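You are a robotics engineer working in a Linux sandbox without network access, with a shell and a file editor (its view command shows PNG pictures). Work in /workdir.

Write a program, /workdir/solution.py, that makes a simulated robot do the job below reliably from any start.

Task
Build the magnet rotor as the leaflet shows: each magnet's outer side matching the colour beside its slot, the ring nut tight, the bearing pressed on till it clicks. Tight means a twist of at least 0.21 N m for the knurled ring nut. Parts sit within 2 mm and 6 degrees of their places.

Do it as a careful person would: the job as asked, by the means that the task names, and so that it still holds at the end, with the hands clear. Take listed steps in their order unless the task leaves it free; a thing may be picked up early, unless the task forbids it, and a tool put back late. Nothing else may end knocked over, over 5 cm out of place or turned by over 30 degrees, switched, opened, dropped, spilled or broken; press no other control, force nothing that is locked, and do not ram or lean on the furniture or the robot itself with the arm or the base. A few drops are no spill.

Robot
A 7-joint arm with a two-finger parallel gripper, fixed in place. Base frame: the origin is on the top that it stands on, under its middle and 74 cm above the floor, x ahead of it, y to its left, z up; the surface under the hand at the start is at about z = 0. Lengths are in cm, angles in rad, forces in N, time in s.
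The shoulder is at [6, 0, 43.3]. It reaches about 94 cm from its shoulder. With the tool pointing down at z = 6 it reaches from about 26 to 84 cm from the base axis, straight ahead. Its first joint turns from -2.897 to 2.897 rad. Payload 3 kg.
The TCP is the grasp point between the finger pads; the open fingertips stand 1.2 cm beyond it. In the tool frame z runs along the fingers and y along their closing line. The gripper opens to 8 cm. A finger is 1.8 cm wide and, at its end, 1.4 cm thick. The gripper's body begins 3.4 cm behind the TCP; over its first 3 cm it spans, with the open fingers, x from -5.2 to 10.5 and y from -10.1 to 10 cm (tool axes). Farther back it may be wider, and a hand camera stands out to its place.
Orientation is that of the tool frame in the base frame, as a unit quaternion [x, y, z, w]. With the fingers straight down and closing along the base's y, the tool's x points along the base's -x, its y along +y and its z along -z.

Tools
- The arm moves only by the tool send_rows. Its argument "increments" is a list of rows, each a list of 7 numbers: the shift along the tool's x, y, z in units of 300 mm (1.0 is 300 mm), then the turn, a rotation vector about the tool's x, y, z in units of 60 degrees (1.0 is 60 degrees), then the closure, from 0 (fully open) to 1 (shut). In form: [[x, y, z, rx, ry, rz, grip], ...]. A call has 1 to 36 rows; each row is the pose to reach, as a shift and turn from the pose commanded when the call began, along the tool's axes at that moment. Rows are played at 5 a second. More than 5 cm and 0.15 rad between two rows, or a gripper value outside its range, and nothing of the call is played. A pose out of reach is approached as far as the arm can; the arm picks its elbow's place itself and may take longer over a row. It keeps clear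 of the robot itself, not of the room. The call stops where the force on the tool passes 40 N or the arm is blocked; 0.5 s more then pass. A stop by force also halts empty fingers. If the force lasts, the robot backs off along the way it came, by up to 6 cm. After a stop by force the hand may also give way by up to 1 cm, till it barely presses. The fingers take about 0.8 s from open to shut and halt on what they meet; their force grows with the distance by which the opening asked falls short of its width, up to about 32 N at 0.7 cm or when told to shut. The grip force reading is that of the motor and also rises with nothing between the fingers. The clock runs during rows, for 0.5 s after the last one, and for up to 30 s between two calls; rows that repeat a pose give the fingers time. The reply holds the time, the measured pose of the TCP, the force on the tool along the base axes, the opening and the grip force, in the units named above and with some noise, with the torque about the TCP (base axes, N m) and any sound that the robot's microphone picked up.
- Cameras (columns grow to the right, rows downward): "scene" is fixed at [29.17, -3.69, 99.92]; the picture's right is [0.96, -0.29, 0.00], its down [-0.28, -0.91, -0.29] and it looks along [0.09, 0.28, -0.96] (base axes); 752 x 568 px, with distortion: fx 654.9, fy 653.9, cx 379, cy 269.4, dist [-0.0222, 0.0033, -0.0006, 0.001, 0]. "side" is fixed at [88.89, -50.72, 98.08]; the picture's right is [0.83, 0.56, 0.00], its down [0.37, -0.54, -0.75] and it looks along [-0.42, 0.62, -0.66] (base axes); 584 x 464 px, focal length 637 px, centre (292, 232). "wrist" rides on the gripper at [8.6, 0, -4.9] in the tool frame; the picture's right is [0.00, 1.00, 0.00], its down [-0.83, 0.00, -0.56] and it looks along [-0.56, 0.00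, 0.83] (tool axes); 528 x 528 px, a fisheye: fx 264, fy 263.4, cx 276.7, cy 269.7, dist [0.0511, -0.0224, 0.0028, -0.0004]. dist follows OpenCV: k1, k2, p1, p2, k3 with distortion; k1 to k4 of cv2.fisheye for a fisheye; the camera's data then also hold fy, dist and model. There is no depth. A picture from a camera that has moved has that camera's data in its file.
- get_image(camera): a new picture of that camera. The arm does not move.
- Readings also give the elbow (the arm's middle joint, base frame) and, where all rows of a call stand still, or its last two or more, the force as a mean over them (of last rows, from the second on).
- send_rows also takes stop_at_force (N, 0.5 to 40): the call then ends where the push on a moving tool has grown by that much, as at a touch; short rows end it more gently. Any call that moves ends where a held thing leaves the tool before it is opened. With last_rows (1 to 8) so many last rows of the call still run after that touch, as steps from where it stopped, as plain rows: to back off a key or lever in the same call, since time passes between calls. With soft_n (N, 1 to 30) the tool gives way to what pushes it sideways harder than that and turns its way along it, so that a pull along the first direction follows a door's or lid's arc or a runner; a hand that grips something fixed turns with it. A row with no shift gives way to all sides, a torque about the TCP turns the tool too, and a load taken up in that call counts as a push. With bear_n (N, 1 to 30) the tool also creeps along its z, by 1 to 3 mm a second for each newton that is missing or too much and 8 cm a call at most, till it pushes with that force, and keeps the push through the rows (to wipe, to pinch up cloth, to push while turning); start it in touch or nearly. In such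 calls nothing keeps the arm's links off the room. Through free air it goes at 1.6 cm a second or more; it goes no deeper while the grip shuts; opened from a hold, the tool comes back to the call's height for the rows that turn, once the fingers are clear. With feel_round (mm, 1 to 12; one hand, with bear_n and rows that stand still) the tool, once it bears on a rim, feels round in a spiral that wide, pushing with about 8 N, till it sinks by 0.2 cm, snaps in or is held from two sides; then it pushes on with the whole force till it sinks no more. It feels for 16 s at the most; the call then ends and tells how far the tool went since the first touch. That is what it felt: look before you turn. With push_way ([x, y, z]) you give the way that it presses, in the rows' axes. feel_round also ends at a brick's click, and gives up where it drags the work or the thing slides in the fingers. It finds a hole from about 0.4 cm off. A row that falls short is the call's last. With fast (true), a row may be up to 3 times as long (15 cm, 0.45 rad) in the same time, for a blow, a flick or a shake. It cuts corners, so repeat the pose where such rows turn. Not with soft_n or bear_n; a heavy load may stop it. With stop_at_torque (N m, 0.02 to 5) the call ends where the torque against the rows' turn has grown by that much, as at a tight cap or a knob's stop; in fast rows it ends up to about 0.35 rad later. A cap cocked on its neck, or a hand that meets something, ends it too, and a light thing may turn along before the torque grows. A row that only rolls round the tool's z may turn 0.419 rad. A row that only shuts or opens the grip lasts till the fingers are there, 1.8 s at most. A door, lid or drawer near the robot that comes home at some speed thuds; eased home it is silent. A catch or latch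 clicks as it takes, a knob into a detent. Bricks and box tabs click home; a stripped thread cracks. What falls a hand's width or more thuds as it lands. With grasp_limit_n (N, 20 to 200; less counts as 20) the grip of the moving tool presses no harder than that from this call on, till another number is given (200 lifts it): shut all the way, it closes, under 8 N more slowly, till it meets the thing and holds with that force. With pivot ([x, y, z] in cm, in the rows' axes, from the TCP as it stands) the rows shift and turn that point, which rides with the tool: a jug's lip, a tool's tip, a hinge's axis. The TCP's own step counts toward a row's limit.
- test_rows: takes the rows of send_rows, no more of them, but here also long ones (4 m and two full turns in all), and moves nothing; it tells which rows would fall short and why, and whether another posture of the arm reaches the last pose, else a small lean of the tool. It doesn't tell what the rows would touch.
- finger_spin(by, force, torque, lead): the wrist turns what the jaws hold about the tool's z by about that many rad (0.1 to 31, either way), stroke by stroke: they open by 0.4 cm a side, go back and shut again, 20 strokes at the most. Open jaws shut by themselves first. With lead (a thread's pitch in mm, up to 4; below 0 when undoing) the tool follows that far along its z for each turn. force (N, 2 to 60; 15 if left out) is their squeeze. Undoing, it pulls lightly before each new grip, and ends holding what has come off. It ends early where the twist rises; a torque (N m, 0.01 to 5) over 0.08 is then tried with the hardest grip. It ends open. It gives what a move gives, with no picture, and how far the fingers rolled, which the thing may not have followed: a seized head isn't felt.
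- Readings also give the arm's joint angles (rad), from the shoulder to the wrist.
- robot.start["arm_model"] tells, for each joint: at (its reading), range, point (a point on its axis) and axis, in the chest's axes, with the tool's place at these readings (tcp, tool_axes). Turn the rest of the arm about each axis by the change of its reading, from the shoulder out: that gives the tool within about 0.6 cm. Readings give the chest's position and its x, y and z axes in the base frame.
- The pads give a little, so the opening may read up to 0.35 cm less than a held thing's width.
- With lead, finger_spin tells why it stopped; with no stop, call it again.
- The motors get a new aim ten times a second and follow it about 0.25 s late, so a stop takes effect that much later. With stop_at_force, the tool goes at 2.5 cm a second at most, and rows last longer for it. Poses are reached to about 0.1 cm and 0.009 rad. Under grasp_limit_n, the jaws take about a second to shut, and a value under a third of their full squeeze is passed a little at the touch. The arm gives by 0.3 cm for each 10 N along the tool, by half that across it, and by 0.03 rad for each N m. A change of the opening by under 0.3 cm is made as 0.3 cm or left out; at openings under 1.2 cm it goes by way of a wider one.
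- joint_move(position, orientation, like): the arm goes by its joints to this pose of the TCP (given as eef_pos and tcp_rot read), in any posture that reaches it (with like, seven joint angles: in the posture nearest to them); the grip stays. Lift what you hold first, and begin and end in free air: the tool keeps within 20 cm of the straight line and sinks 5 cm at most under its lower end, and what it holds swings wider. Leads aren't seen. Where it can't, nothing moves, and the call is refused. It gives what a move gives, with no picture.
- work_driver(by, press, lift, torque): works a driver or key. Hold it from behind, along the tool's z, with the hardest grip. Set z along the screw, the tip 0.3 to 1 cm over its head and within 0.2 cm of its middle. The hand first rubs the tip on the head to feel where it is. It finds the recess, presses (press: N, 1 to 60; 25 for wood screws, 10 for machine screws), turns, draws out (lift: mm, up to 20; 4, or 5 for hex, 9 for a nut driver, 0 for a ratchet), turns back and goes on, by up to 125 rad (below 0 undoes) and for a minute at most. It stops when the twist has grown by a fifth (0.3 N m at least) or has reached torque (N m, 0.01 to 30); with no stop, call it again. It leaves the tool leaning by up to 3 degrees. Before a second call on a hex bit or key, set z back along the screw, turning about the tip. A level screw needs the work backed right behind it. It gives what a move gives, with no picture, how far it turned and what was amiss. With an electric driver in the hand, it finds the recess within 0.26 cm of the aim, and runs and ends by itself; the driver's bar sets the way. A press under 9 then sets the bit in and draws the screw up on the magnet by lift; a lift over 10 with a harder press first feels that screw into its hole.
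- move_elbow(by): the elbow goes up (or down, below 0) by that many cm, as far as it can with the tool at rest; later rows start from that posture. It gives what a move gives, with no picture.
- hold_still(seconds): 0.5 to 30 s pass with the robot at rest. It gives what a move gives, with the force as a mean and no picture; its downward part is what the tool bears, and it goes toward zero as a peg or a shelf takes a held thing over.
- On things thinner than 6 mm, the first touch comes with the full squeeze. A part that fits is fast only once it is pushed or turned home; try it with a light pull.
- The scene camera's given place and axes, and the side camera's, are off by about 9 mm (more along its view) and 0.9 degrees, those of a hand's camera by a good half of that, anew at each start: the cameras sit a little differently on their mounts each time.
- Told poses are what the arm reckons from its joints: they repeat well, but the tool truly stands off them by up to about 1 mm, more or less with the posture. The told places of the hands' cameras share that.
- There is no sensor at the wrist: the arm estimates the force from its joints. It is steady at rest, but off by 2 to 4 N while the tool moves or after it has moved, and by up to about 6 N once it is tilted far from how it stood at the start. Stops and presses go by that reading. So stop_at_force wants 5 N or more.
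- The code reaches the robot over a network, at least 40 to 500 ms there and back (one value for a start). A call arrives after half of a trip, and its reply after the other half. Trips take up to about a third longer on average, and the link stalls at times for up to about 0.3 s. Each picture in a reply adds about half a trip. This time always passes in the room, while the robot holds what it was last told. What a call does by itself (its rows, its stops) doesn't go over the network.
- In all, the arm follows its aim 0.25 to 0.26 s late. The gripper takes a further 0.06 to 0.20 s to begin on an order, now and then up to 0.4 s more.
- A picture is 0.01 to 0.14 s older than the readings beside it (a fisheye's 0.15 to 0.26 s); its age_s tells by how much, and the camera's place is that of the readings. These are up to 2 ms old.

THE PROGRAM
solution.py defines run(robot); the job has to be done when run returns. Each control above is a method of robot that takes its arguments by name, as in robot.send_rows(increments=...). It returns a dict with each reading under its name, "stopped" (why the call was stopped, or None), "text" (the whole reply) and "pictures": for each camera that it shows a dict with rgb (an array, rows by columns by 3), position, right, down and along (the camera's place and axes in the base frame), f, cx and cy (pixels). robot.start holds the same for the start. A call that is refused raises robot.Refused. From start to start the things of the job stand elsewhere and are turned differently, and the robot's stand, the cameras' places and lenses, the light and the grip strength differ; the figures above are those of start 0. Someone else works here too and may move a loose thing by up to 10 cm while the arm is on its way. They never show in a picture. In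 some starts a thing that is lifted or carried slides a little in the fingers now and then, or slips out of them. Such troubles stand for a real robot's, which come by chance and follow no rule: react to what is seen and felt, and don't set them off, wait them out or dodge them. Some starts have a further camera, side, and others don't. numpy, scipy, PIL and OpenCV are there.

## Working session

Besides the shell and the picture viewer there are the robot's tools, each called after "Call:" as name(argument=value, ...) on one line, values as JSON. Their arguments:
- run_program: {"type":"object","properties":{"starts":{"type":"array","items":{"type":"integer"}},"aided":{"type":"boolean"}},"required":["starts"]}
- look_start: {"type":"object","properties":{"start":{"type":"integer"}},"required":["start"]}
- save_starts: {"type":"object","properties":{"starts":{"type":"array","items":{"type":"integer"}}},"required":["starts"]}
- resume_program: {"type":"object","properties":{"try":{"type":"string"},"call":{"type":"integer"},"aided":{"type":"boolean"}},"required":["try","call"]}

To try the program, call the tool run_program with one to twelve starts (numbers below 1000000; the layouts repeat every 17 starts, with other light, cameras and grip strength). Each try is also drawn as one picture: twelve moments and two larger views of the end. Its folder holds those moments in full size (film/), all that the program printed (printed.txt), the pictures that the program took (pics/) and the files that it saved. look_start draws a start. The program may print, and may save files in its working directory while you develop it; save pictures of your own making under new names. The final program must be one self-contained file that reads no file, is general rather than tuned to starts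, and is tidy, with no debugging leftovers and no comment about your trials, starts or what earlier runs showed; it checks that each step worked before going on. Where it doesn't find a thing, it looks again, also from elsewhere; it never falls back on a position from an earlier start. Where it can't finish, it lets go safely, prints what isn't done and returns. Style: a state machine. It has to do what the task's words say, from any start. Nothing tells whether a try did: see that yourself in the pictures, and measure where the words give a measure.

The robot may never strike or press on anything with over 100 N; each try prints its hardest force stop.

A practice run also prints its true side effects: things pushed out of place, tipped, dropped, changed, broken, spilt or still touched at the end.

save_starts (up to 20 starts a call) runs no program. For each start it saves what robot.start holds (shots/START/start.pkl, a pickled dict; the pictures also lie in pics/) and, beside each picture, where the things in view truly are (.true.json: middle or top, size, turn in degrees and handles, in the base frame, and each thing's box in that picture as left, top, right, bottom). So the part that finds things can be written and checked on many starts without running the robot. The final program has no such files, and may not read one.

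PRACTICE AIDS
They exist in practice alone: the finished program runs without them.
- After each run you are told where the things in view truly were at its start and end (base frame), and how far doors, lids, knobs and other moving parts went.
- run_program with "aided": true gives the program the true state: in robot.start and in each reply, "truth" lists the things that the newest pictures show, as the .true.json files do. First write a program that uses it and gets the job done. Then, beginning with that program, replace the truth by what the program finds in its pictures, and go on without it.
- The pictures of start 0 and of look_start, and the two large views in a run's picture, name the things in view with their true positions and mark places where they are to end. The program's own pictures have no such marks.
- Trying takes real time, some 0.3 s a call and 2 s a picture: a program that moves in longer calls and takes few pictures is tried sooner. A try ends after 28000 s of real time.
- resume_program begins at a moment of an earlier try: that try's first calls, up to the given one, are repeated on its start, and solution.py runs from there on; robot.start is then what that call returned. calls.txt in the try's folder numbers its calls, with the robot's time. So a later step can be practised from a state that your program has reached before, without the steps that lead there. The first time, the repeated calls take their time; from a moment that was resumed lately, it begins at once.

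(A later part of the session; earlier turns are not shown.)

Call:
run_program(starts=[18,27,33,21,22,24,8,26,28,34,20,29], aided=true)

```text
start 18: the program ran to its end; ended at 7927 s after 1413 calls; force stops 2, the hardest at 123 N; side effects: none; picture: runs/018_start18/film.png
truly, at the start (base frame, cm): rotor shaft middle [30.4, -12.0, 5.5], turned -73.0 degrees; balancing plate middle [30.2, 0.0, 0.4], turned 58.0 degrees; slotted rotor core middle [26.6, -22.0, 1.5], turned -85.0 degrees; rotor magnet middle [21.0, -50.0, 1.9], turned -90.0 degrees; rotor magnet middle [21.0, -53.2, 1.9], turned 90.0 degrees; rotor magnet middle [21.0, -56.4, 1.9], turned 90.0 degrees; rotor magnet middle [21.0, -59.6, 1.9], turned -90.0 degrees; rotor magnet middle [21.0, -62.8, 1.9], turned 90.0 degrees; rotor magnet middle [21.0, -66.0, 1.9], turned -90.0 degrees; knurled ring nut middle [22.5, -40.7, 0.6], turned 147.0 degrees; rotor bearing middle [38.9, -58.8, 0.4], turned 3.0 degrees; leaflet middle [55.8, -36.9, 13.3], turned -84.0 degrees
truly, at the end (base frame, cm): rotor shaft middle [24.0, -35.0, 6.7], turned -88.0 degrees; balancing plate middle [24.0, -35.0, 8.6], turned -8.0 degrees; slotted rotor core middle [24.0, -35.0, 6.7], turned -96.0 degrees; rotor magnet middle [25.9, -34.1, 6.7], turned 23.0 degrees; rotor magnet middle [24.2, -32.9, 6.7], turned -96.0 degrees; rotor magnet middle [22.3, -33.8, 6.7], turned 144.0 degrees; rotor magnet middle [25.7, -36.2, 6.7], turned 144.0 degrees; rotor magnet middle [23.8, -37.0, 6.7], turned -96.0 degrees; rotor magnet middle [22.1, -35.8, 6.7], turned 24.0 degrees; knurled ring nut middle [24.0, -35.0, 9.6], turned 7.0 degrees; rotor bearing middle [38.9, -58.8, 0.4], turned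 3.0 degrees; leaflet middle [55.8, -36.9, 13.3], turned -84.0 degrees
drops [1, 2, 3, 9]
carry: test drop
carry: test drop
  (2) inspect: the magnet does not show on the rotor
carry: test drop
carry: test drop
  (9) tighten: the ring nut did not come tight; 
  (9) tighten: the ring nut did not come tight; 
  (9) tighten: the ring nut did not come tight; 
  (9) tighten: the ring nut did not come tight; 
  (9) tighten: the ring nut did not come tight; 
  (9) tighten: the ring nut did not come tight; 
  (9) tighten: the ring nut did not come tight; 
  (9) tighten: the ring nut did not come tight; 
  (9) tighten: the ring nut did not come tight; 
  (9) tighten: the ring nut did not come tight; 
  (9) tighten: the arm was stopped: stopped in row 2: the force on the tool passed its limit at 53 N (the readings are from after the stop); the commanded pose is now the measured one
  (9) tighten: the ring nut did not come tight; 
  (9) tighten: the ring nut did not come tight; 
  (9) tighten: the ring nut did not come tight; 
Not done: ring nut, bearing
time 7926.9

start 27: the program ran to its end; ended at 1364 s after 707 calls; force stops 0; side effects: none; picture: runs/018_start27/film.png
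truly, at the start (base frame, cm): rotor shaft middle [48.2, -19.6, 5.5], turned -115.0 degrees; balancing plate middle [37.0, 13.4, 0.4], turned 131.0 degrees; slotted rotor core middle [27.8, 6.1, 1.5], turned 20.0 degrees; rotor magnet middle [60.8, -17.0, 1.9], turned -45.0 degrees; rotor magnet middle [63.1, -19.2, 1.9], turned 135.0 degrees; rotor magnet middle [65.3, -21.5, 1.9], turned 135.0 degrees; rotor magnet middle [67.6, -23.8, 1.9], turned -45.0 degrees; rotor magnet middle [69.9, -26.0, 1.9], turned 135.0 degrees; rotor magnet middle [72.1, -28.3, 1.9], turned -45.0 degrees; knurled ring nut middle [65.2, -4.0, 0.6], turned 112.0 degrees; rotor bearing middle [74.0, -4.1, 0.4], turned -90.0 degrees
truly, at the end (base frame, cm): rotor shaft middle [52.3, -4.3, 6.7], turned -46.0 degrees; balancing plate middle [52.3, -4.3, 8.6], turned 85.0 degrees; slotted rotor core middle [52.3, -4.3, 6.7], turned 15.0 degrees; rotor magnet middle [54.3, -3.7, 6.7], turned 14.0 degrees; rotor magnet middle [50.9, -2.8, 6.7], turned 135.0 degrees; rotor magnet middle [53.8, -5.8, 6.7], turned 134.0 degrees; rotor magnet middle [50.3, -4.8, 6.7], turned 14.0 degrees; rotor magnet middle [52.9, -2.2, 6.7], turned -105.0 degrees; rotor magnet middle [51.7, -6.3, 6.7], turned -105.0 degrees; knurled ring nut middle [52.3, -4.3, 9.6], turned 94.0 degrees; rotor bearing middle [52.3, -4.3, 11.0], turned -135.0 degrees; leaflet middle [78.5, 13.1, 13.3], turned -51.0 degrees
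drops [-1, 2, 7, 9]
  (0) mount: the shaft does not go on
  (0) mount: the shaft does not go on
carry: test drop
carry: test drop
carry: test drop
The rotor is built.
time 1364.2

start 33: the program ran to its end; ended at 1205 s after 590 calls; force stops 1, the hardest at 134 N; side effects: none; picture: runs/018_start33/film.png
truly, at the start (base frame, cm): rotor shaft middle [21.5, 25.4, 6.3], turned 4.0 degrees; balancing plate middle [20.3, 25.1, 0.4], turned -35.0 degrees; slotted rotor core middle [39.7, 33.0, 1.5], turned 107.0 degrees; rotor magnet middle [50.0, 21.0, 1.9], turned 0.0 degrees; rotor magnet middle [53.2, 21.0, 1.9], turned 180.0 degrees; rotor magnet middle [56.4, 21.0, 1.9], turned 180.0 degrees; rotor magnet middle [59.6, 21.0, 1.9], turned 0.0 degrees; rotor magnet middle [62.8, 21.0, 1.9], turned 180.0 degrees; rotor magnet middle [66.0, 21.0, 1.9], turned 0.0 degrees; knurled ring nut middle [56.0, 35.3, 0.6], turned 106.0 degrees; rotor bearing middle [50.3, 34.6, 0.4], turned -126.0 degrees
truly, at the end (base frame, cm): rotor shaft middle [61.0, -1.9, 3.3], turned -131.0 degrees; balancing plate middle [20.3, 25.1, 0.4], turned -35.0 degrees; slotted rotor core middle [39.7, 33.0, 1.5], turned 107.0 degrees; rotor magnet middle [50.0, 21.0, 1.9], turned 0.0 degrees; rotor magnet middle [53.2, 21.0, 1.9], turned 180.0 degrees; rotor magnet middle [56.4, 21.0, 1.9], turned 180.0 degrees; rotor magnet middle [59.6, 21.0, 1.9], turned 0.0 degrees; rotor magnet middle [62.8, 21.0, 1.9], turned 180.0 degrees; rotor magnet middle [66.0, 21.0, 1.9], turned 0.0 degrees; knurled ring nut middle [56.0, 35.3, 0.6], turned 106.0 degrees; rotor bearing middle [50.3, 34.6, 0.4], turned -126.0 degrees
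drops [0, 6, 7, 9]
carry: test drop
A view is left out: the arm was stopped: stopped in row 4: the force on the tool passed its limit at 134 N (the readings are from after the stop); the commanded pose is now the measured one
  (0) search: the shaft is not to be found
  (0) approach: the shaft is not where it was
  (0) approach: the shaft is not where it was
  (0) approach: the shaft is not where it was
  (0) approach: the shaft is not where it was
  (0) approach: the shaft is not where it was
  (0) approach: the shaft is not where it was
  (0) approach: the shaft is not where it was
  (0) approach: the shaft is not where it was
  (0) approach: the shaft is not where it was
  (0) approach: the shaft is not where it was
  (0) approach: the shaft is not where it was
  (0) approach: the shaft is not where it was
Not done: shaft, core, magnet, magnet, magnet, magnet, magnet, magnet, plate, ring nut, bearing
time 1204.1

start 21: the program ran to its end; ended at 6235 s after 3106 calls; force stops 1, the hardest at 71 N; side effects: none; picture: runs/018_start21/film.png
truly, at the start (base frame, cm): rotor shaft middle [40.5, 19.5, 5.5], turned -150.0 degrees; balancing plate middle [10.2, 34.6, 0.4], turned -1.0 degrees; slotted rotor core middle [57.3, 42.7, 1.5], turned -81.0 degrees; rotor magnet middle [55.0, 31.0, 1.9], turned 0.0 degrees; rotor magnet middle [58.2, 31.0, 1.9], turned -180.0 degrees; rotor magnet middle [61.4, 31.0, 1.9], turned -180.0 degrees; rotor magnet middle [64.6, 31.0, 1.9], turned 0.0 degrees; rotor magnet middle [67.8, 31.0, 1.9], turned -180.0 degrees; rotor magnet middle [71.0, 31.0, 1.9], turned 0.0 degrees; knurled ring nut middle [49.3, 37.6, 0.6], turned -30.0 degrees; rotor bearing middle [70.6, 36.5, 0.4], turned -32.0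 degrees; leaflet middle [52.0, 57.9, 13.3], turned 1.0 degrees
truly, at the end (base frame, cm): rotor shaft middle [40.5, 19.5, 5.5], turned -150.0 degrees; balancing plate middle [10.2, 34.6, 0.4], turned -1.0 degrees; slotted rotor core middle [57.3, 42.7, 1.5], turned -81.0 degrees; rotor magnet middle [55.0, 31.0, 1.9], turned 0.0 degrees; rotor magnet middle [58.2, 31.0, 1.9], turned -180.0 degrees; rotor magnet middle [61.4, 31.0, 1.9], turned -180.0 degrees; rotor magnet middle [64.6, 31.0, 1.9], turned 0.0 degrees; rotor magnet middle [67.8, 31.0, 1.9], turned -180.0 degrees; rotor magnet middle [71.0, 31.0, 1.9], turned 0.0 degrees; knurled ring nut middle [49.3, 37.6, 0.6], turned -30.0 degrees; rotor bearing middle [70.6, 36.5, 0.4], turned -32.0 degrees
arch: the shaft is not to be found
A view is left out: the arm can't reach its aim
  (0) search: the shaft is not to be found
A view is left out: the arm can't reach its aim
A view is left out: the arm can't reach its aim
A view is left out: the arm can't reach its aim
A view is left out: the arm can't reach its aim
A view is left out: the arm was stopped: the force on the tool passed its limit at 71 N (the readings are from after the stop); the commanded pose is now the measured one
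  (0) search: the shaft is not to be found
A view is left out: the arm can't reach its aim
A view is left out: the arm can't reach its aim
A view is left out: the arm can't reach its aim
A view is left out: the arm can't reach its aim
  (0) search: the shaft is not to be found
A view is left out: the arm can't reach its aim
  (0) search: the shaft is not to be found
A view is left out: the arm can't reach its aim
A view is left out: the arm can't reach its aim
  (0) search: the shaft is not to be found
A view is left out: the arm can't reach its aim
  (0) search: the shaft is not to be found
A view is left out: the arm can't reach its aim
A view is left out: the arm can't reach its aim
A view is left out: the arm can't reach its aim
  (0) search: the shaft is not to be found
A view is left out: the arm can't reach its aim
  (0) search: the shaft is not to be found
A view is left out: the arm can't reach its aim
A view is left out: the arm can't reach its aim
A view is left out: the arm can't reach its aim
A view is left out: the arm can't reach its aim
A view is left out: the arm can't reach its aim
  (0) search: the shaft is not to be found
A view is left out: the arm can't reach its aim
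A view is left out: the arm can't reach its aim
A view is left out: the arm can't reach its aim
A view is left out: the arm can't reach its aim
  (0) search: the shaft is not to be found
A view is left out: the arm can't reach its aim
  (0) search: the shaft is not to be found
A view is left out: the arm can't reach its aim
A view is left out: the arm can't reach its aim
A view is left out: the arm can't reach its aim
  (0) search: the shaft is not to be found
A view is left out: the arm can't reach its aim
A view is left out: the arm can't reach its aim
A view is left out: the arm can't reach its aim
  (0) search: the shaft is not to be found
  (0) search: the shaft is not to be found
Not done: shaft, core, magnet, magnet, magnet, magnet, magnet, magnet, plate, ring nut, bearing
time 6235.2

start 22: the program ran to its end; ended at 7333 s after 1060 calls; force stops 2, the hardest at 40 N; side effects: none; picture: runs/018_start22/film.png
truly, at the start (base frame, cm): rotor shaft middle [44.9, 5.0, 5.5], turned -154.0 degrees; balancing plate middle [57.0, 5.6, 0.4], turned -60.0 degrees; slotted rotor core middle [37.8, 16.0, 1.5], turned 163.0 degrees; rotor magnet middle [60.8, -17.0, 1.9], turned -45.0 degrees; rotor magnet middle [63.1, -19.2, 1.9], turned 135.0 degrees; rotor magnet middle [65.3, -21.5, 1.9], turned 135.0 degrees; rotor magnet middle [67.6, -23.8, 1.9], turned -45.0 degrees; rotor magnet middle [69.9, -26.0, 1.9], turned 135.0 degrees; rotor magnet middle [72.1, -28.3, 1.9], turned -45.0 degrees; knurled ring nut middle [59.6, -10.1, 0.6], turned -131.0 degrees; rotor bearing middle [76.1, -13.1, 0.4], turned -19.0 degrees
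truly, at the end (base frame, cm): rotor shaft middle [52.3, -4.2, 6.7], turned -45.0 degrees; balancing plate middle [52.3, -4.2, 8.6], turned -94.0 degrees; slotted rotor core middle [52.3, -4.2, 6.7], turned 128.0 degrees; rotor magnet middle [53.1, -2.3, 6.7], turned -112.0 degrees; rotor magnet middle [51.0, -2.6, 6.7], turned 128.0 degrees; rotor magnet middle [53.6, -5.8, 6.7], turned 128.0 degrees; rotor magnet middle [54.4, -3.9, 6.7], turned 8.0 degrees; rotor magnet middle [51.6, -6.1, 6.7], turned -112.0 degrees; rotor magnet middle [50.2, -4.5, 6.7], turned 8.0 degrees; knurled ring nut middle [52.3, -4.3, 9.6], turned 51.0 degrees; rotor bearing middle [76.1, -13.1, 0.4], turned -19.0 degrees; leaflet middle [81.4, 6.8, 13.3], turned -49.0 degrees
drops [-1, 4, 6, 9]
carry: test drop
carry: test drop
carry: test drop
  (9) tighten: the ring nut did not come tight; 
  (9) tighten: the ring nut did not come tight; 
  (9) tighten: the ring nut did not come tight; 
  (9) tighten: the ring nut did not come tight; 
  (9) tighten: the ring nut did not come tight; 
  (9) tighten: the ring nut did not come tight; 
  (9) tighten: the ring nut did not come tight; 
  (9) tighten: the ring nut did not come tight; 
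  (9) tighten: the ring nut did not come tight; 
  (9) tighten: the ring nut did not come tight; 
  (9) tighten: the ring nut did not come tight; 
  (9) tighten: the ring nut did not come tight; 
  (9) tighten: the ring nut did not come tight; 
  (9) tighten: the ring nut did not come tight; 
Not done: ring nut, bearing
time 7333.3

start 24: the program ran to its end; ended at 1647 s after 895 calls; force stops 0; side effects: none; picture: runs/018_start24/film.png
truly, at the start (base frame, cm): rotor shaft middle [31.2, 42.2, 5.5], turned 23.0 degrees; balancing plate middle [17.0, 24.5, 0.4], turned -10.0 degrees; slotted rotor core middle [33.6, 14.0, 1.5], turned 162.0 degrees; rotor magnet middle [45.0, 26.0, 1.9], turned 0.0 degrees; rotor magnet middle [48.2, 26.0, 1.9], turned -180.0 degrees; rotor magnet middle [51.4, 26.0, 1.9], turned -180.0 degrees; rotor magnet middle [54.6, 26.0, 1.9], turned 0.0 degrees; rotor magnet middle [57.8, 26.0, 1.9], turned -180.0 degrees; rotor magnet middle [61.0, 26.0, 1.9], turned 0.0 degrees; knurled ring nut middle [40.8, 36.4, 0.6], turned 113.0 degrees; rotor bearing middle [48.7, 35.3, 0.4], turned 97.0 degrees; leaflet middle [33.1, 59.8, 13.3], turned 4.0 degrees
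truly, at the end (base frame, cm): rotor shaft middle [30.0, 29.0, 6.7], turned -3.0 degrees; balancing plate middle [30.0, 29.0, 8.6], turned 59.0 degrees; slotted rotor core middle [30.0, 29.0, 6.7], turned 178.0 degrees; rotor magnet middle [28.9, 27.2, 6.7], turned 58.0 degrees; rotor magnet middle [27.9, 29.1, 6.7], turned 179.0 degrees; rotor magnet middle [29.0, 30.9, 6.7], turned -62.0 degrees; rotor magnet middle [31.0, 27.2, 6.7], turned -62.0 degrees; rotor magnet middle [32.1, 29.0, 6.7], turned 179.0 degrees; rotor magnet middle [31.1, 30.8, 6.7], turned 59.0 degrees; knurled ring nut middle [30.0, 29.0, 9.6], turned 83.0 degrees; rotor bearing middle [30.0, 29.0, 11.0], turned 97.0 degrees; leaflet middle [33.1, 59.8, 13.3], turned 4.0 degrees
drops [1, 5, 6, 8]
carry: test drop
  (1) approach: the core is not where it was
  (3) carry: the arm was stopped: the held thing left the tool; the commanded pose is now the measured one
carry: test drop
carry: test drop
carry: test drop
A view is left out: the arm can't reach its aim
The rotor is built.
time 1647.4

start 8: the program ran to its end; ended at 1517 s after 668 calls; force stops 0; side effects: none; picture: runs/018_start8/film.png
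truly, at the start (base frame, cm): rotor shaft middle [53.5, -4.1, 5.5], turned 153.0 degrees; balancing plate middle [33.9, 22.6, 0.4], turned -63.0 degrees; slotted rotor core middle [33.7, -7.6, 1.5], turned 147.0 degrees; rotor magnet middle [53.7, -24.0, 1.9], turned -45.0 degrees; rotor magnet middle [56.0, -26.3, 1.9], turned 135.0 degrees; rotor magnet middle [58.3, -28.6, 1.9], turned 135.0 degrees; rotor magnet middle [60.5, -30.8, 1.9], turned -45.0 degrees; rotor magnet middle [62.8, -33.1, 1.9], turned 135.0 degrees; rotor magnet middle [65.1, -35.4, 1.9], turned -45.0 degrees; knurled ring nut middle [63.2, -21.2, 0.6], turned -52.0 degrees; rotor bearing middle [72.7, -20.6, 0.4], turned -87.0 degrees; leaflet middle [71.0, 8.1, 13.3], turned -52.0 degrees
truly, at the end (base frame, cm): rotor shaft middle [45.3, -11.3, 6.7], turned 134.0 degrees; balancing plate middle [45.3, -11.3, 8.6], turned -138.0 degrees; slotted rotor core middle [45.3, -11.4, 6.7], turned 134.0 degrees; rotor magnet middle [47.3, -10.9, 6.7], turned 14.0 degrees; rotor magnet middle [45.8, -9.4, 6.7], turned -105.0 degrees; rotor magnet middle [44.7, -13.4, 6.7], turned -105.0 degrees; rotor magnet middle [43.2, -11.9, 6.7], turned 14.0 degrees; rotor magnet middle [46.7, -12.9, 6.7], turned 134.0 degrees; rotor magnet middle [43.8, -9.9, 6.7], turned 134.0 degrees; knurled ring nut middle [45.3, -11.3, 9.6], turned -70.0 degrees; rotor bearing middle [45.3, -11.3, 11.0], turned -109.0 degrees; leaflet middle [71.0, 8.1, 13.3], turned -52.0 degrees
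drops [1, 3, 7, 10]
carry: test drop
carry: test drop
carry: test drop
carry: test drop
The rotor is built.
time 1516.5

start 26: the program ran to its end; ended at 8648 s after 1663 calls; force stops 1, the hardest at 40 N; side effects: none; picture: runs/018_start26/film.png
truly, at the start (base frame, cm): rotor shaft middle [21.3, 33.9, 5.5], turned -126.0 degrees; balancing plate middle [9.7, 48.3, 0.4], turned 36.0 degrees; slotted rotor core middle [37.0, 21.9, 1.5], turned 106.0 degrees; rotor magnet middle [55.0, 31.0, 1.9], turned 0.0 degrees; rotor magnet middle [58.2, 31.0, 1.9], turned -180.0 degrees; rotor magnet middle [61.4, 31.0, 1.9], turned -180.0 degrees; rotor magnet middle [64.6, 31.0, 1.9], turned 0.0 degrees; rotor magnet middle [67.8, 31.0, 1.9], turned -180.0 degrees; rotor magnet middle [71.0, 31.0, 1.9], turned 0.0 degrees; knurled ring nut middle [46.8, 33.0, 0.6], turned -59.0 degrees; rotor bearing middle [56.8, 40.5, 0.4], turned 101.0 degrees; leaflet middle [36.2, 66.6, 13.3], turned 1.0 degrees
truly, at the end (base frame, cm): rotor shaft middle [40.0, 34.0, 6.7], turned 177.0 degrees; balancing plate middle [40.0, 34.0, 8.6], turned -16.0 degrees; slotted rotor core middle [40.0, 34.0, 6.7], turned 106.0 degrees; rotor magnet middle [40.6, 32.0, 6.7], turned 107.0 degrees; rotor magnet middle [42.0, 33.5, 6.7], turned -14.0 degrees; rotor magnet middle [41.4, 35.5, 6.7], turned -134.0 degrees; rotor magnet middle [38.0, 34.5, 6.7], turned -14.0 degrees; rotor magnet middle [38.6, 32.5, 6.7], turned -134.0 degrees; rotor magnet middle [39.5, 36.0, 6.7], turned 106.0 degrees; knurled ring nut middle [40.0, 34.0, 9.6], turned -161.0 degrees; rotor bearing middle [56.8, 40.5, 0.4], turned 101.0 degrees; leaflet middle [36.2,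 66.6, 13.3], turned 1.0 degrees
drops [0, 4, 5, 9]
carry: test drop
A view is left out: the arm can't reach its aim
  (0) approach: the shaft is not where it was
A view is left out: the arm can't reach its aim
A view is left out: the arm was stopped: stopped in row 2: the force on the tool passed its limit at 40 N (the readings are from after the stop); the commanded pose is now the measured one
A view is left out: the arm can't reach its aim
A view is left out: the arm can't reach its aim
A view is left out: the arm can't reach its aim
A view is left out: the arm can't reach its aim
  (0) search: the shaft is not to be found
carry: test drop
carry: test drop
carry: test drop
  (9) tighten: the ring nut did not come tight; 
  (9) tighten: the ring nut did not come tight; 
  (9) tighten: the ring nut did not come tight; 
  (9) tighten: the ring nut did not come tight; 
  (9) tighten: the ring nut did not come tight; 
  (9) tighten: the ring nut did not come tight; 
  (9) tighten: the ring nut did not come tight; 
  (9) tighten: the ring nut did not come tight; 
  (9) tighten: the ring nut did not come tight; 
  (9) tighten: the ring nut did not come tight; 
  (9) tighten: the ring nut did not come tight; 
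  (9) tighten: the ring nut did not come tight; 
  (9) tighten: the ring nut did not come tight; 
  (9) tighten: the ring nut did not come tight; 
Not done: ring nut, bearing
time 8648.2

start 28: the program ran to its end; ended at 1268 s after 682 calls; force stops 0; side effects: none; picture: runs/018_start28/film.png
truly, at the start (base frame, cm): rotor shaft middle [38.5, 36.3, 5.5], turned -135.0 degrees; balancing plate middle [47.6, 20.2, 0.4], turned 75.0 degrees; slotted rotor core middle [32.6, 23.1, 1.5], turned 165.0 degrees; rotor magnet middle [52.3, 39.6, 1.9], turned 45.0 degrees; rotor magnet middle [54.6, 41.9, 1.9], turned -135.0 degrees; rotor magnet middle [56.9, 44.1, 1.9], turned -135.0 degrees; rotor magnet middle [59.1, 46.4, 1.9], turned 45.0 degrees; rotor magnet middle [61.4, 48.6, 1.9], turned -135.0 degrees; rotor magnet middle [63.6, 50.9, 1.9], turned 45.0 degrees; knurled ring nut middle [42.1, 41.0, 0.6], turned -39.0 degrees; rotor bearing middle [55.4, 57.3, 0.4], turned -125.0 degrees; leaflet middle [18.3, 49.7, 13.3], turned 32.0 degrees
truly, at the end (base frame, cm): rotor shaft middle [39.6, 31.1, 6.7], turned -134.0 degrees; balancing plate middle [39.6, 31.1, 8.6], turned 124.0 degrees; slotted rotor core middle [39.6, 31.1, 6.7], turned 169.0 degrees; rotor magnet middle [38.9, 33.1, 6.7], turned -71.0 degrees; rotor magnet middle [37.5, 31.5, 6.7], turned 169.0 degrees; rotor magnet middle [41.6, 30.8, 6.7], turned 169.0 degrees; rotor magnet middle [38.2, 29.5, 6.7], turned 49.0 degrees; rotor magnet middle [40.3, 29.2, 6.7], turned -71.0 degrees; rotor magnet middle [40.9, 32.7, 6.7], turned 49.0 degrees; knurled ring nut middle [39.6, 31.1, 9.6], turned 11.0 degrees; rotor bearing middle [39.6, 31.1, 11.0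], turned -139.0 degrees; leaflet middle [18.3, 49.7, 13.3], turned 32.0 degrees
drops [-1, 4, 6, 9]
carry: test drop
carry: test drop
carry: test drop
The rotor is built.
time 1267.6

start 34: the program ran to its end; ended at 8181 s after 1410 calls; force stops 0; side effects: none; picture: runs/018_start34/film.png
truly, at the start (base frame, cm): rotor shaft middle [25.7, 21.5, 5.5], turned 20.0 degrees; balancing plate middle [20.1, 30.5, 0.4], turned 9.0 degrees; slotted rotor core middle [5.1, 38.9, 1.5], turned -148.0 degrees; rotor magnet middle [55.0, 26.0, 1.9], turned 0.0 degrees; rotor magnet middle [58.2, 26.0, 1.9], turned -180.0 degrees; rotor magnet middle [61.4, 26.0, 1.9], turned -180.0 degrees; rotor magnet middle [64.6, 26.0, 1.9], turned 0.0 degrees; rotor magnet middle [67.8, 26.0, 1.9], turned -180.0 degrees; rotor magnet middle [71.0, 26.0, 1.9], turned 0.0 degrees; knurled ring nut middle [57.0, 36.6, 0.6], turned -40.0 degrees; rotor bearing middle [63.5, 39.0, 0.4], turned -22.0 degrees
truly, at the end (base frame, cm): rotor shaft middle [40.0, 29.0, 6.7], turned -2.0 degrees; balancing plate middle [40.0, 29.0, 8.6], turned -86.0 degrees; slotted rotor core middle [40.0, 29.0, 6.7], turned 163.0 degrees; rotor magnet middle [38.4, 27.6, 6.7], turned 42.0 degrees; rotor magnet middle [42.0, 28.4, 6.7], turned 163.0 degrees; rotor magnet middle [38.0, 29.6, 6.7], turned 163.0 degrees; rotor magnet middle [41.5, 30.4, 6.7], turned 42.0 degrees; rotor magnet middle [40.4, 26.9, 6.7], turned -77.0 degrees; rotor magnet middle [39.5, 31.0, 6.7], turned -77.0 degrees; knurled ring nut middle [40.0, 28.9, 9.6], turned 72.0 degrees; rotor bearing middle [63.5, 39.1, 0.4], turned -22.0 degrees; leaflet middle [33.7, 59.5, 13.3], turned -8.0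 degrees
drops [1, 2, 4, 9]
  (0) mount: the shaft does not go on
carry: test drop
carry: test drop
carry: test drop
  (6) grasp: the fingers met something at the magnet
  (6) grasp: the fingers met something at the magnet
  (7) grasp: the fingers met something at the magnet
  (7) grasp: the fingers met something at the magnet
  (7) grasp: the fingers met something at the magnet
  (7) set_down: the magnet has turned in the fingers
carry: test drop
  (9) tighten: the ring nut did not come tight; 
  (9) tighten: the ring nut did not come tight; 
  (9) tighten: the ring nut did not come tight; 
  (9) tighten: the ring nut did not come tight; 
  (9) tighten: the ring nut did not come tight; 
  (9) tighten: the ring nut did not come tight; 
  (9) tighten: the ring nut did not come tight; 
  (9) tighten: the ring nut did not come tight; 
  (9) tighten: the ring nut did not come tight; 
  (9) tighten: the ring nut did not come tight; 
  (9) tighten: the ring nut did not come tight; 
  (9) tighten: the ring nut did not come tight; 
  (9) tighten: the ring nut did not come tight; 
  (9) tighten: the ring nut did not come tight; 
Not done: ring nut, bearing
time 8180.9

start 20: the program ran to its end; ended at 3081 s after 1550 calls; force stops 0; side effects: none; picture: runs/018_start20/film.png
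truly, at the start (base frame, cm): rotor shaft middle [20.9, 32.6, 5.5], turned 102.0 degrees; balancing plate middle [33.3, 8.1, 0.4], turned 128.0 degrees; slotted rotor core middle [58.0, 14.7, 1.5], turned -69.0 degrees; rotor magnet middle [65.0, 21.0, 1.9], turned 0.0 degrees; rotor magnet middle [68.2, 21.0, 1.9], turned -180.0 degrees; rotor magnet middle [71.4, 21.0, 1.9], turned -180.0 degrees; rotor magnet middle [74.6, 21.0, 1.9], turned 0.0 degrees; rotor magnet middle [77.8, 21.0, 1.9], turned -180.0 degrees; rotor magnet middle [81.0, 21.0, 1.9], turned 0.0 degrees; knurled ring nut middle [60.7, 38.1, 0.6], turned 93.0 degrees; rotor bearing middle [71.8, 28.7, 0.4], turned 67.0 degrees; leaflet middle [55.2, 56.1, 13.3], turned 5.0 degrees
truly, at the end (base frame, cm): rotor shaft middle [50.0, 24.0, 6.7], turned 179.0 degrees; balancing plate middle [33.3, 8.1, 0.4], turned 128.0 degrees; slotted rotor core middle [50.0, 24.0, 6.7], turned -60.0 degrees; rotor magnet middle [51.1, 25.8, 6.7], turned 59.0 degrees; rotor magnet middle [48.9, 25.8, 6.7], turned -60.0 degrees; rotor magnet middle [52.1, 24.0, 6.7], turned 179.0 degrees; rotor magnet middle [48.9, 22.2, 6.7], turned 59.0 degrees; rotor magnet middle [47.9, 24.0, 6.7], turned 179.0 degrees; rotor magnet middle [93.1, 15.5, 0.3], turned 83.0 degrees; knurled ring nut middle [60.7, 38.1, 0.6], turned 93.0 degrees; rotor bearing middle [71.8, 28.7, 0.4], turned 67.0 degrees
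drops [1, 4, 6, 9]
carry: test drop
carry: test drop
  (4) search: the magnet is not to be found
carry: test drop
  (7) search: the magnet is not to be found
  (7) search: the magnet is not to be found
A view is left out: the arm can't reach its aim
  (7) search: the magnet is not to be found
  (7) search: the magnet is not to be found
  (7) search: the magnet is not to be found
  (7) search: the magnet is not to be found
  (7) search: the magnet is not to be found
  (7) search: the magnet is not to be found
  (7) search: the magnet is not to be found
  (7) search: the magnet is not to be found
  (7) search: the magnet is not to be found
  (7) search: the magnet is not to be found
  (7) search: the magnet is not to be found
  (7) search: the magnet is not to be found
A view is left out: the arm can't reach its aim
  (7) search: the magnet is not to be found
Not done: magnet, plate, ring nut, bearing
time 3080.6

start 29: the program ran to its end; ended at 522 s after 282 calls; force stops 0; side effects: pole magnet3 is still touched; picture: runs/018_start29/film.png
truly, at the start (base frame, cm): rotor shaft middle [19.1, -41.8, 5.5], turned -52.0 degrees; balancing plate middle [20.2, -29.5, 0.4], turned -166.0 degrees; slotted rotor core middle [24.3, -20.0, 1.5], turned 63.0 degrees; rotor magnet middle [31.0, -55.0, 1.9], turned -90.0 degrees; rotor magnet middle [31.0, -58.2, 1.9], turned 90.0 degrees; rotor magnet middle [31.0, -61.4, 1.9], turned 90.0 degrees; rotor magnet middle [31.0, -64.6, 1.9], turned -90.0 degrees; rotor magnet middle [31.0, -67.8, 1.9], turned 90.0 degrees; rotor magnet middle [31.0, -71.0, 1.9], turned -90.0 degrees; knurled ring nut middle [32.3, -46.6, 0.6], turned -16.0 degrees; rotor bearing middle [39.5, -55.2, 0.4], turned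 47.0 degrees; leaflet middle [60.6, -33.9, 13.3], turned -82.0 degrees
truly, at the end (base frame, cm): rotor shaft middle [34.0, -40.0, 6.7], turned 88.0 degrees; balancing plate middle [20.2, -29.5, 0.4], turned -166.0 degrees; slotted rotor core middle [34.0, -40.0, 6.7], turned 32.0 degrees; rotor magnet middle [32.2, -41.1, 6.7], turned 32.0 degrees; rotor magnet middle [35.8, -41.0, 6.7], turned 152.0 degrees; rotor magnet middle [31.2, -59.9, 16.4], turned 92.0 degrees; rotor magnet middle [33.9, -37.9, 6.7], turned -89.0 degrees; rotor magnet middle [32.1, -39.0, 6.7], turned 151.0 degrees; rotor magnet middle [34.0, -42.1, 6.7], turned -88.0 degrees; knurled ring nut middle [32.3, -46.6, 0.6], turned -16.0 degrees; rotor bearing middle [39.5, -55.2, 0.4], turned 47.0 degrees; leaflet middle [60.6, -33.9, 13.3], turned -82.0 degrees
drops [-1, 3, 7, 10]
carry: test drop
  (7) set_down: the magnet has turned in the fingers
  (7) set_down: there is no place to set the magnet down
  (7) set_down: there is no place to set the magnet down
  (7) set_down: there is no place to set the magnet down
  (7) set_down: there is no place to set the magnet down
  (7) set_down: there is no place to set the magnet down
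  (7) set_down: there is no place to set the magnet down
  (7) set_down: there is no place to set the magnet down
  (7) set_down: there is no place to set the magnet down
  (7) set_down: there is no place to set the magnet down
  (7) set_down: there is no place to set the magnet down
  (7) set_down: there is no place to set the magnet down
  (7) set_down: there is no place to set the magnet down
  (7) set_down: there is no place to set the magnet down
  (7) set_down: there is no place to set the magnet down
Not done: magnet, plate, ring nut, bearing
The hand could not be cleared: there is no place to set the magnet down
time 521.6
```

```bash
cd /workdir; f(){ sed -e "s/finger_spin {'by': 25, 'force': 15, 'torque': //; s/, 'lead': 1.0}//; s/fingers rolled: //; s/stopped: //; s/  */ /g" | cut -c1-130; }; for s in 18 22 26 34; do echo "== $s"; grep "finger_spin" runs/018_start$s/log.txt | head -8 | f; grep "INHAND ring" runs/018_start$s/log.txt | tail -1; done; for s in 27 24 8 28; do echo "== $s ok"; grep "finger_spin" runs/018_start$s/log.txt | f | tail -n +3;  grep "INHAND ring" runs/018_start$s/log.txt | tail -1; done; grep -B3 -A1 "passed its limit" runs/018_start18/log.txt runs/018_start22/log.txt -h | f | head -24
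```

```text
== 18
 #889 t1522 0.3 p [23.93, -35.05, 10.79] F [-0.8, 1.8, -0.6] gap 4.18 18.326
 #894 t1587 0.3 p [23.93, -34.92, 10.69] F [-0.1, 1.1, -0.1] gap 4.21 15.708
 #896 t1649 0.3 p [23.82, -34.93, 10.59] F [-0.2, 0.0, 0.0] gap 4.19 15.708
 #898 t1712 0.26 p [23.87, -34.91, 10.49] F [-1.3, 1.2, -0.3] gap 4.19 15.708
 #901 t1776 0.26 p [23.85, -34.99, 10.37] F [-0.7, 0.2, -0.9] gap 4.21 15.708
 #905 t1842 0.23 p [23.93, -35.0, 10.39] F [-0.3, 0.7, 0.4] gap 4.18 15.708
 #908 t1907 0.215 p [23.87, -34.95, 10.43] F [0.5, 0.6, 0.6] gap 4.18 15.708
 #929 t1996 0.3 p [23.98, -34.99, 10.78] F [-0.5, 2.1, -0.9] gap 4.16 17.802
  INHAND ring nut true [-0.14  0.05  0.89] tilt 180 model [-0.01 -0.03  0.88] gap 2.69
== 22
 #553 t956 0.3 p [52.38, -4.18, 10.88] F [-1.5, 0.3, -1.1] gap 4.19 17.977
 #556 t1021 0.3 p [52.29, -4.23, 10.54] F [-0.7, 1.4, 0.1] gap 4.22 15.708
 #558 t1083 0.3 p [52.38, -4.23, 10.66] F [-1.4, 0.3, -0.1] gap 4.22 15.708
 #564 t1150 0.26 p [52.37, -4.22, 10.66] F [-1.8, -0.1, -2.0] gap 4.19 15.708
 #566 t1211 0.26 p [52.35, -4.2, 10.52] F [-1.3, 0.3, -0.5] gap 4.19 15.708
 #571 t1276 0.23 p [52.3, -4.27, 10.6] F [-0.4, -0.4, -1.6] gap 4.19 15.708
 #573 t1338 0.215 p [52.29, -4.29, 10.58] F [-0.9, -0.3, -0.1] gap 4.22 15.708
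 #592 t1425 0.3 p [52.28, -4.26, 10.89] F [-1.5, 0.2, -0.7] gap 4.19 18.675
  INHAND ring nut true [-0.75  0.07  0.79] tilt 180 model [-0.8  -0.04  0.77] gap 2.67
== 26
 #1171 t2179 0.3 p [40.05, 33.98, 10.94] F [-0.6, 0.1, -1.9] gap 4.19 17.977
 #1174 t2242 0.3 p [40.04, 33.87, 10.69] F [-1.2, -0.3, -0.2] gap 4.21 15.708
 #1176 t2303 0.3 p [40.08, 33.81, 10.62] F [-0.9, 0.8, -1.1] gap 4.28 15.708
 #1179 t2367 0.26 p [40.0, 33.8, 10.7] F [-1.1, 1.2, -2.3] gap 4.21 15.708
 #1181 t2429 0.26 p [40.04, 33.97, 10.71] F [-1.4, -0.7, -0.9] gap 4.21 15.708
 #1183 t2491 0.23 p [40.02, 33.84, 10.68] F [-0.8, 0.0, 0.0] gap 4.21 15.708
 #1185 t2553 0.215 p [40.07, 33.92, 10.66] F [-0.9, 0.4, -0.6] gap 4.21 15.708
 #1206 t2643 0.3 p [40.03, 33.89, 10.92] F [-1.7, 0.0, -1.2] gap 4.19 17.453
  INHAND ring nut true [-0.07  0.11  0.85] tilt 180 model [-0.02 -0.06  0.85] gap 2.67
== 34
 #937 t1690 0.3 p [39.89, 28.91, 10.93] F [0.5, -2.9, -0.7] gap 4.19 18.151
 #939 t1752 0.3 p [40.02, 28.98, 10.56] F [-1.2, -0.6, -0.9] gap 4.22 15.708
 #941 t1814 0.3 p [39.92, 28.91, 10.64] F [0.7, 0.1, 1.2] gap 4.22 15.533
 #946 t1882 0.26 p [39.99, 28.92, 10.6] F [0.3, 0.5, 1.7] gap 4.22 15.708
 #948 t1943 0.26 p [40.0, 28.96, 10.53] F [-0.8, -1.4, 0.0] gap 4.22 15.708
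 #951 t2007 0.23 p [40.01, 28.95, 10.57] F [-0.2, -0.7, 1.1] gap 4.22 15.708
 #953 t2069 0.215 p [39.99, 28.94, 10.57] F [0.5, -0.8, -0.4] gap 4.22 15.708
 #972 t2159 0.3 p [40.01, 28.96, 10.94] F [0.3, -0.4, -0.1] gap 4.16 17.628
  INHAND ring nut true [-0.11 -0.03  0.9 ] tilt 180 model [-0.   -0.02  0.7 ] gap 2.71
== 27 ok
 #657 t1292 0.3 p [52.31, -4.24, 10.7] F [0.1, -1.5, 1.7] gap 4.2 the twist at the wrist rose to the torque asked for 4.433
  INHAND ring nut true [-0.03 -0.05  0.9 ] tilt 0 model [-0.01  0.06  0.83] gap 2.69
== 24 ok
 #842 t1550 0.3 p [30.01, 29.03, 10.85] F [0.0, 0.0, 0.4] gap 4.26 14.067
 #845 t1582 0.26 p [30.0, 28.98, 10.83] F [-0.4, -2.4, -0.2] gap 4.28 the twist at the wrist rose to the torque asked for 3.508
  INHAND ring nut true [-0.06  0.01  0.86] tilt 0 model [0.02 0.   0.81] gap 2.69
== 8 ok
 #568 t1134 0.3 p [45.34, -11.33, 10.52] F [-0.7, 1.9, 1.2] gap 4.26 7.505
 #570 t1194 0.26 p [45.29, -11.31, 10.7] F [0.7, 0.7, 0.4] gap 4.22 14.486
 #572 t1265 0.26 p [45.29, -11.32, 10.71] F [0.5, 2.2, 2.7] gap 4.22 15.708
 #574 t1339 0.23 p [45.39, -11.27, 10.88] F [0.1, 3.0, 1.8] gap 4.19 15.533
 #576 t1378 0.215 p [45.29, -11.32, 10.73] F [-2.0, 1.3, 1.0] gap 4.19 the twist at the wrist rose to the torque asked for 4.573
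  INHAND ring nut true [ 0.1  -0.08  0.8 ] tilt 0 model [-0.01 -0.    0.76] gap 2.69
== 28 ok
 #635 t1194 0.3 p [39.64, 31.11, 10.65] F [0.7, 2.5, 0.1] gap 4.2 the twist at the wrist rose to the torque asked for 4.102
  INHAND ring nut true [ 0.03 -0.04  0.84] tilt 0 model [0.04 0.09 0.93] gap 2.69
 #1270 t6361 0.3 p [23.84, -35.03, 10.71] F [-0.7, 2.2, 0.2] gap 4.11 15.708
 #1272 t6423 0.26 p [23.88, -35.06, 10.67] F [-0.3, 0.6, 0.0] gap 4.22 15.708
 #1278 t6490 0.26 p [23.89, -35.0, 10.36] F [-0.3, 1.6, -0.5] gap 4.22 15.708
 #1280 t6492 0.23 p [23.97, -35.09, 11.49] F [-0.4, 1.7, -0.2] gap 1.3 the force on the tool passed its limit at 123 N (the readin
 #1283 t6496 send_rows {} p [23.92, -35.17, 11.19] F [-1.1, 1.3, 1.3] gap 3.84 stopped in row 2: the force on the tool passed its 
 TROUBLE the arm was stopped in row 2: the force on the tool passed its limit at 53 N (the readings are from after the stop); the 
[recover] ring nut 9 t6496 cpu194 call 1283 p [ 23.92 -35.17 11.19] yaw -32 lean 0.00 gap 3.84
--
[tighten] ring nut 9 t4646 cpu126 call 851 p [ 50.78 -10.1 17.52] yaw 75 lean 0.00 gap 3.63
 #862 t4664 send_rows {'stop_at_force': 8} p [52.42, -4.31, 11.03] F [-1.0, 0.4, -0.2] gap 4.22
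 #863 t4729 0.3 p [52.34, -4.27, 10.82] F [-0.5, -0.9, -0.8] gap 4.19 19.722
 #866 t4741 0.3 p [52.24, -4.28, 10.72] F [-2.9, 0.2, -0.6] gap 2.71 the force on the tool passed its limit at 40 N (the readings 
 #868 t4806 0.3 p [52.36, -4.22, 10.62] F [0.3, 0.3, -1.0] gap 4.22 18.675
--
 #1042 t7072 0.3 p [52.32, -4.2, 10.56] F [-0.9, 0.2, -2.2] gap 4.22 15.708
 #1048 t7139 0.3 p [52.39, -4.21, 10.58] F [0.3, 0.5, -2.4] gap 4.22 15.708
 #1050 t7202 0.26 p [52.37, -4.2, 10.66] F [-1.8, -1.1, -1.6] gap 4.22 15.708
 #1054 t7208 0.26 p [52.33, -4.24, 10.67] F [-1.5, 0.5, -2.4] gap 2.71 the force on the tool passed its limit at 40 N (the reading
 #1056 t7269 0.23 p [52.38, -4.24, 10.82] F [-1.6, 0.1, -1.9] gap 4.19 15.708
```

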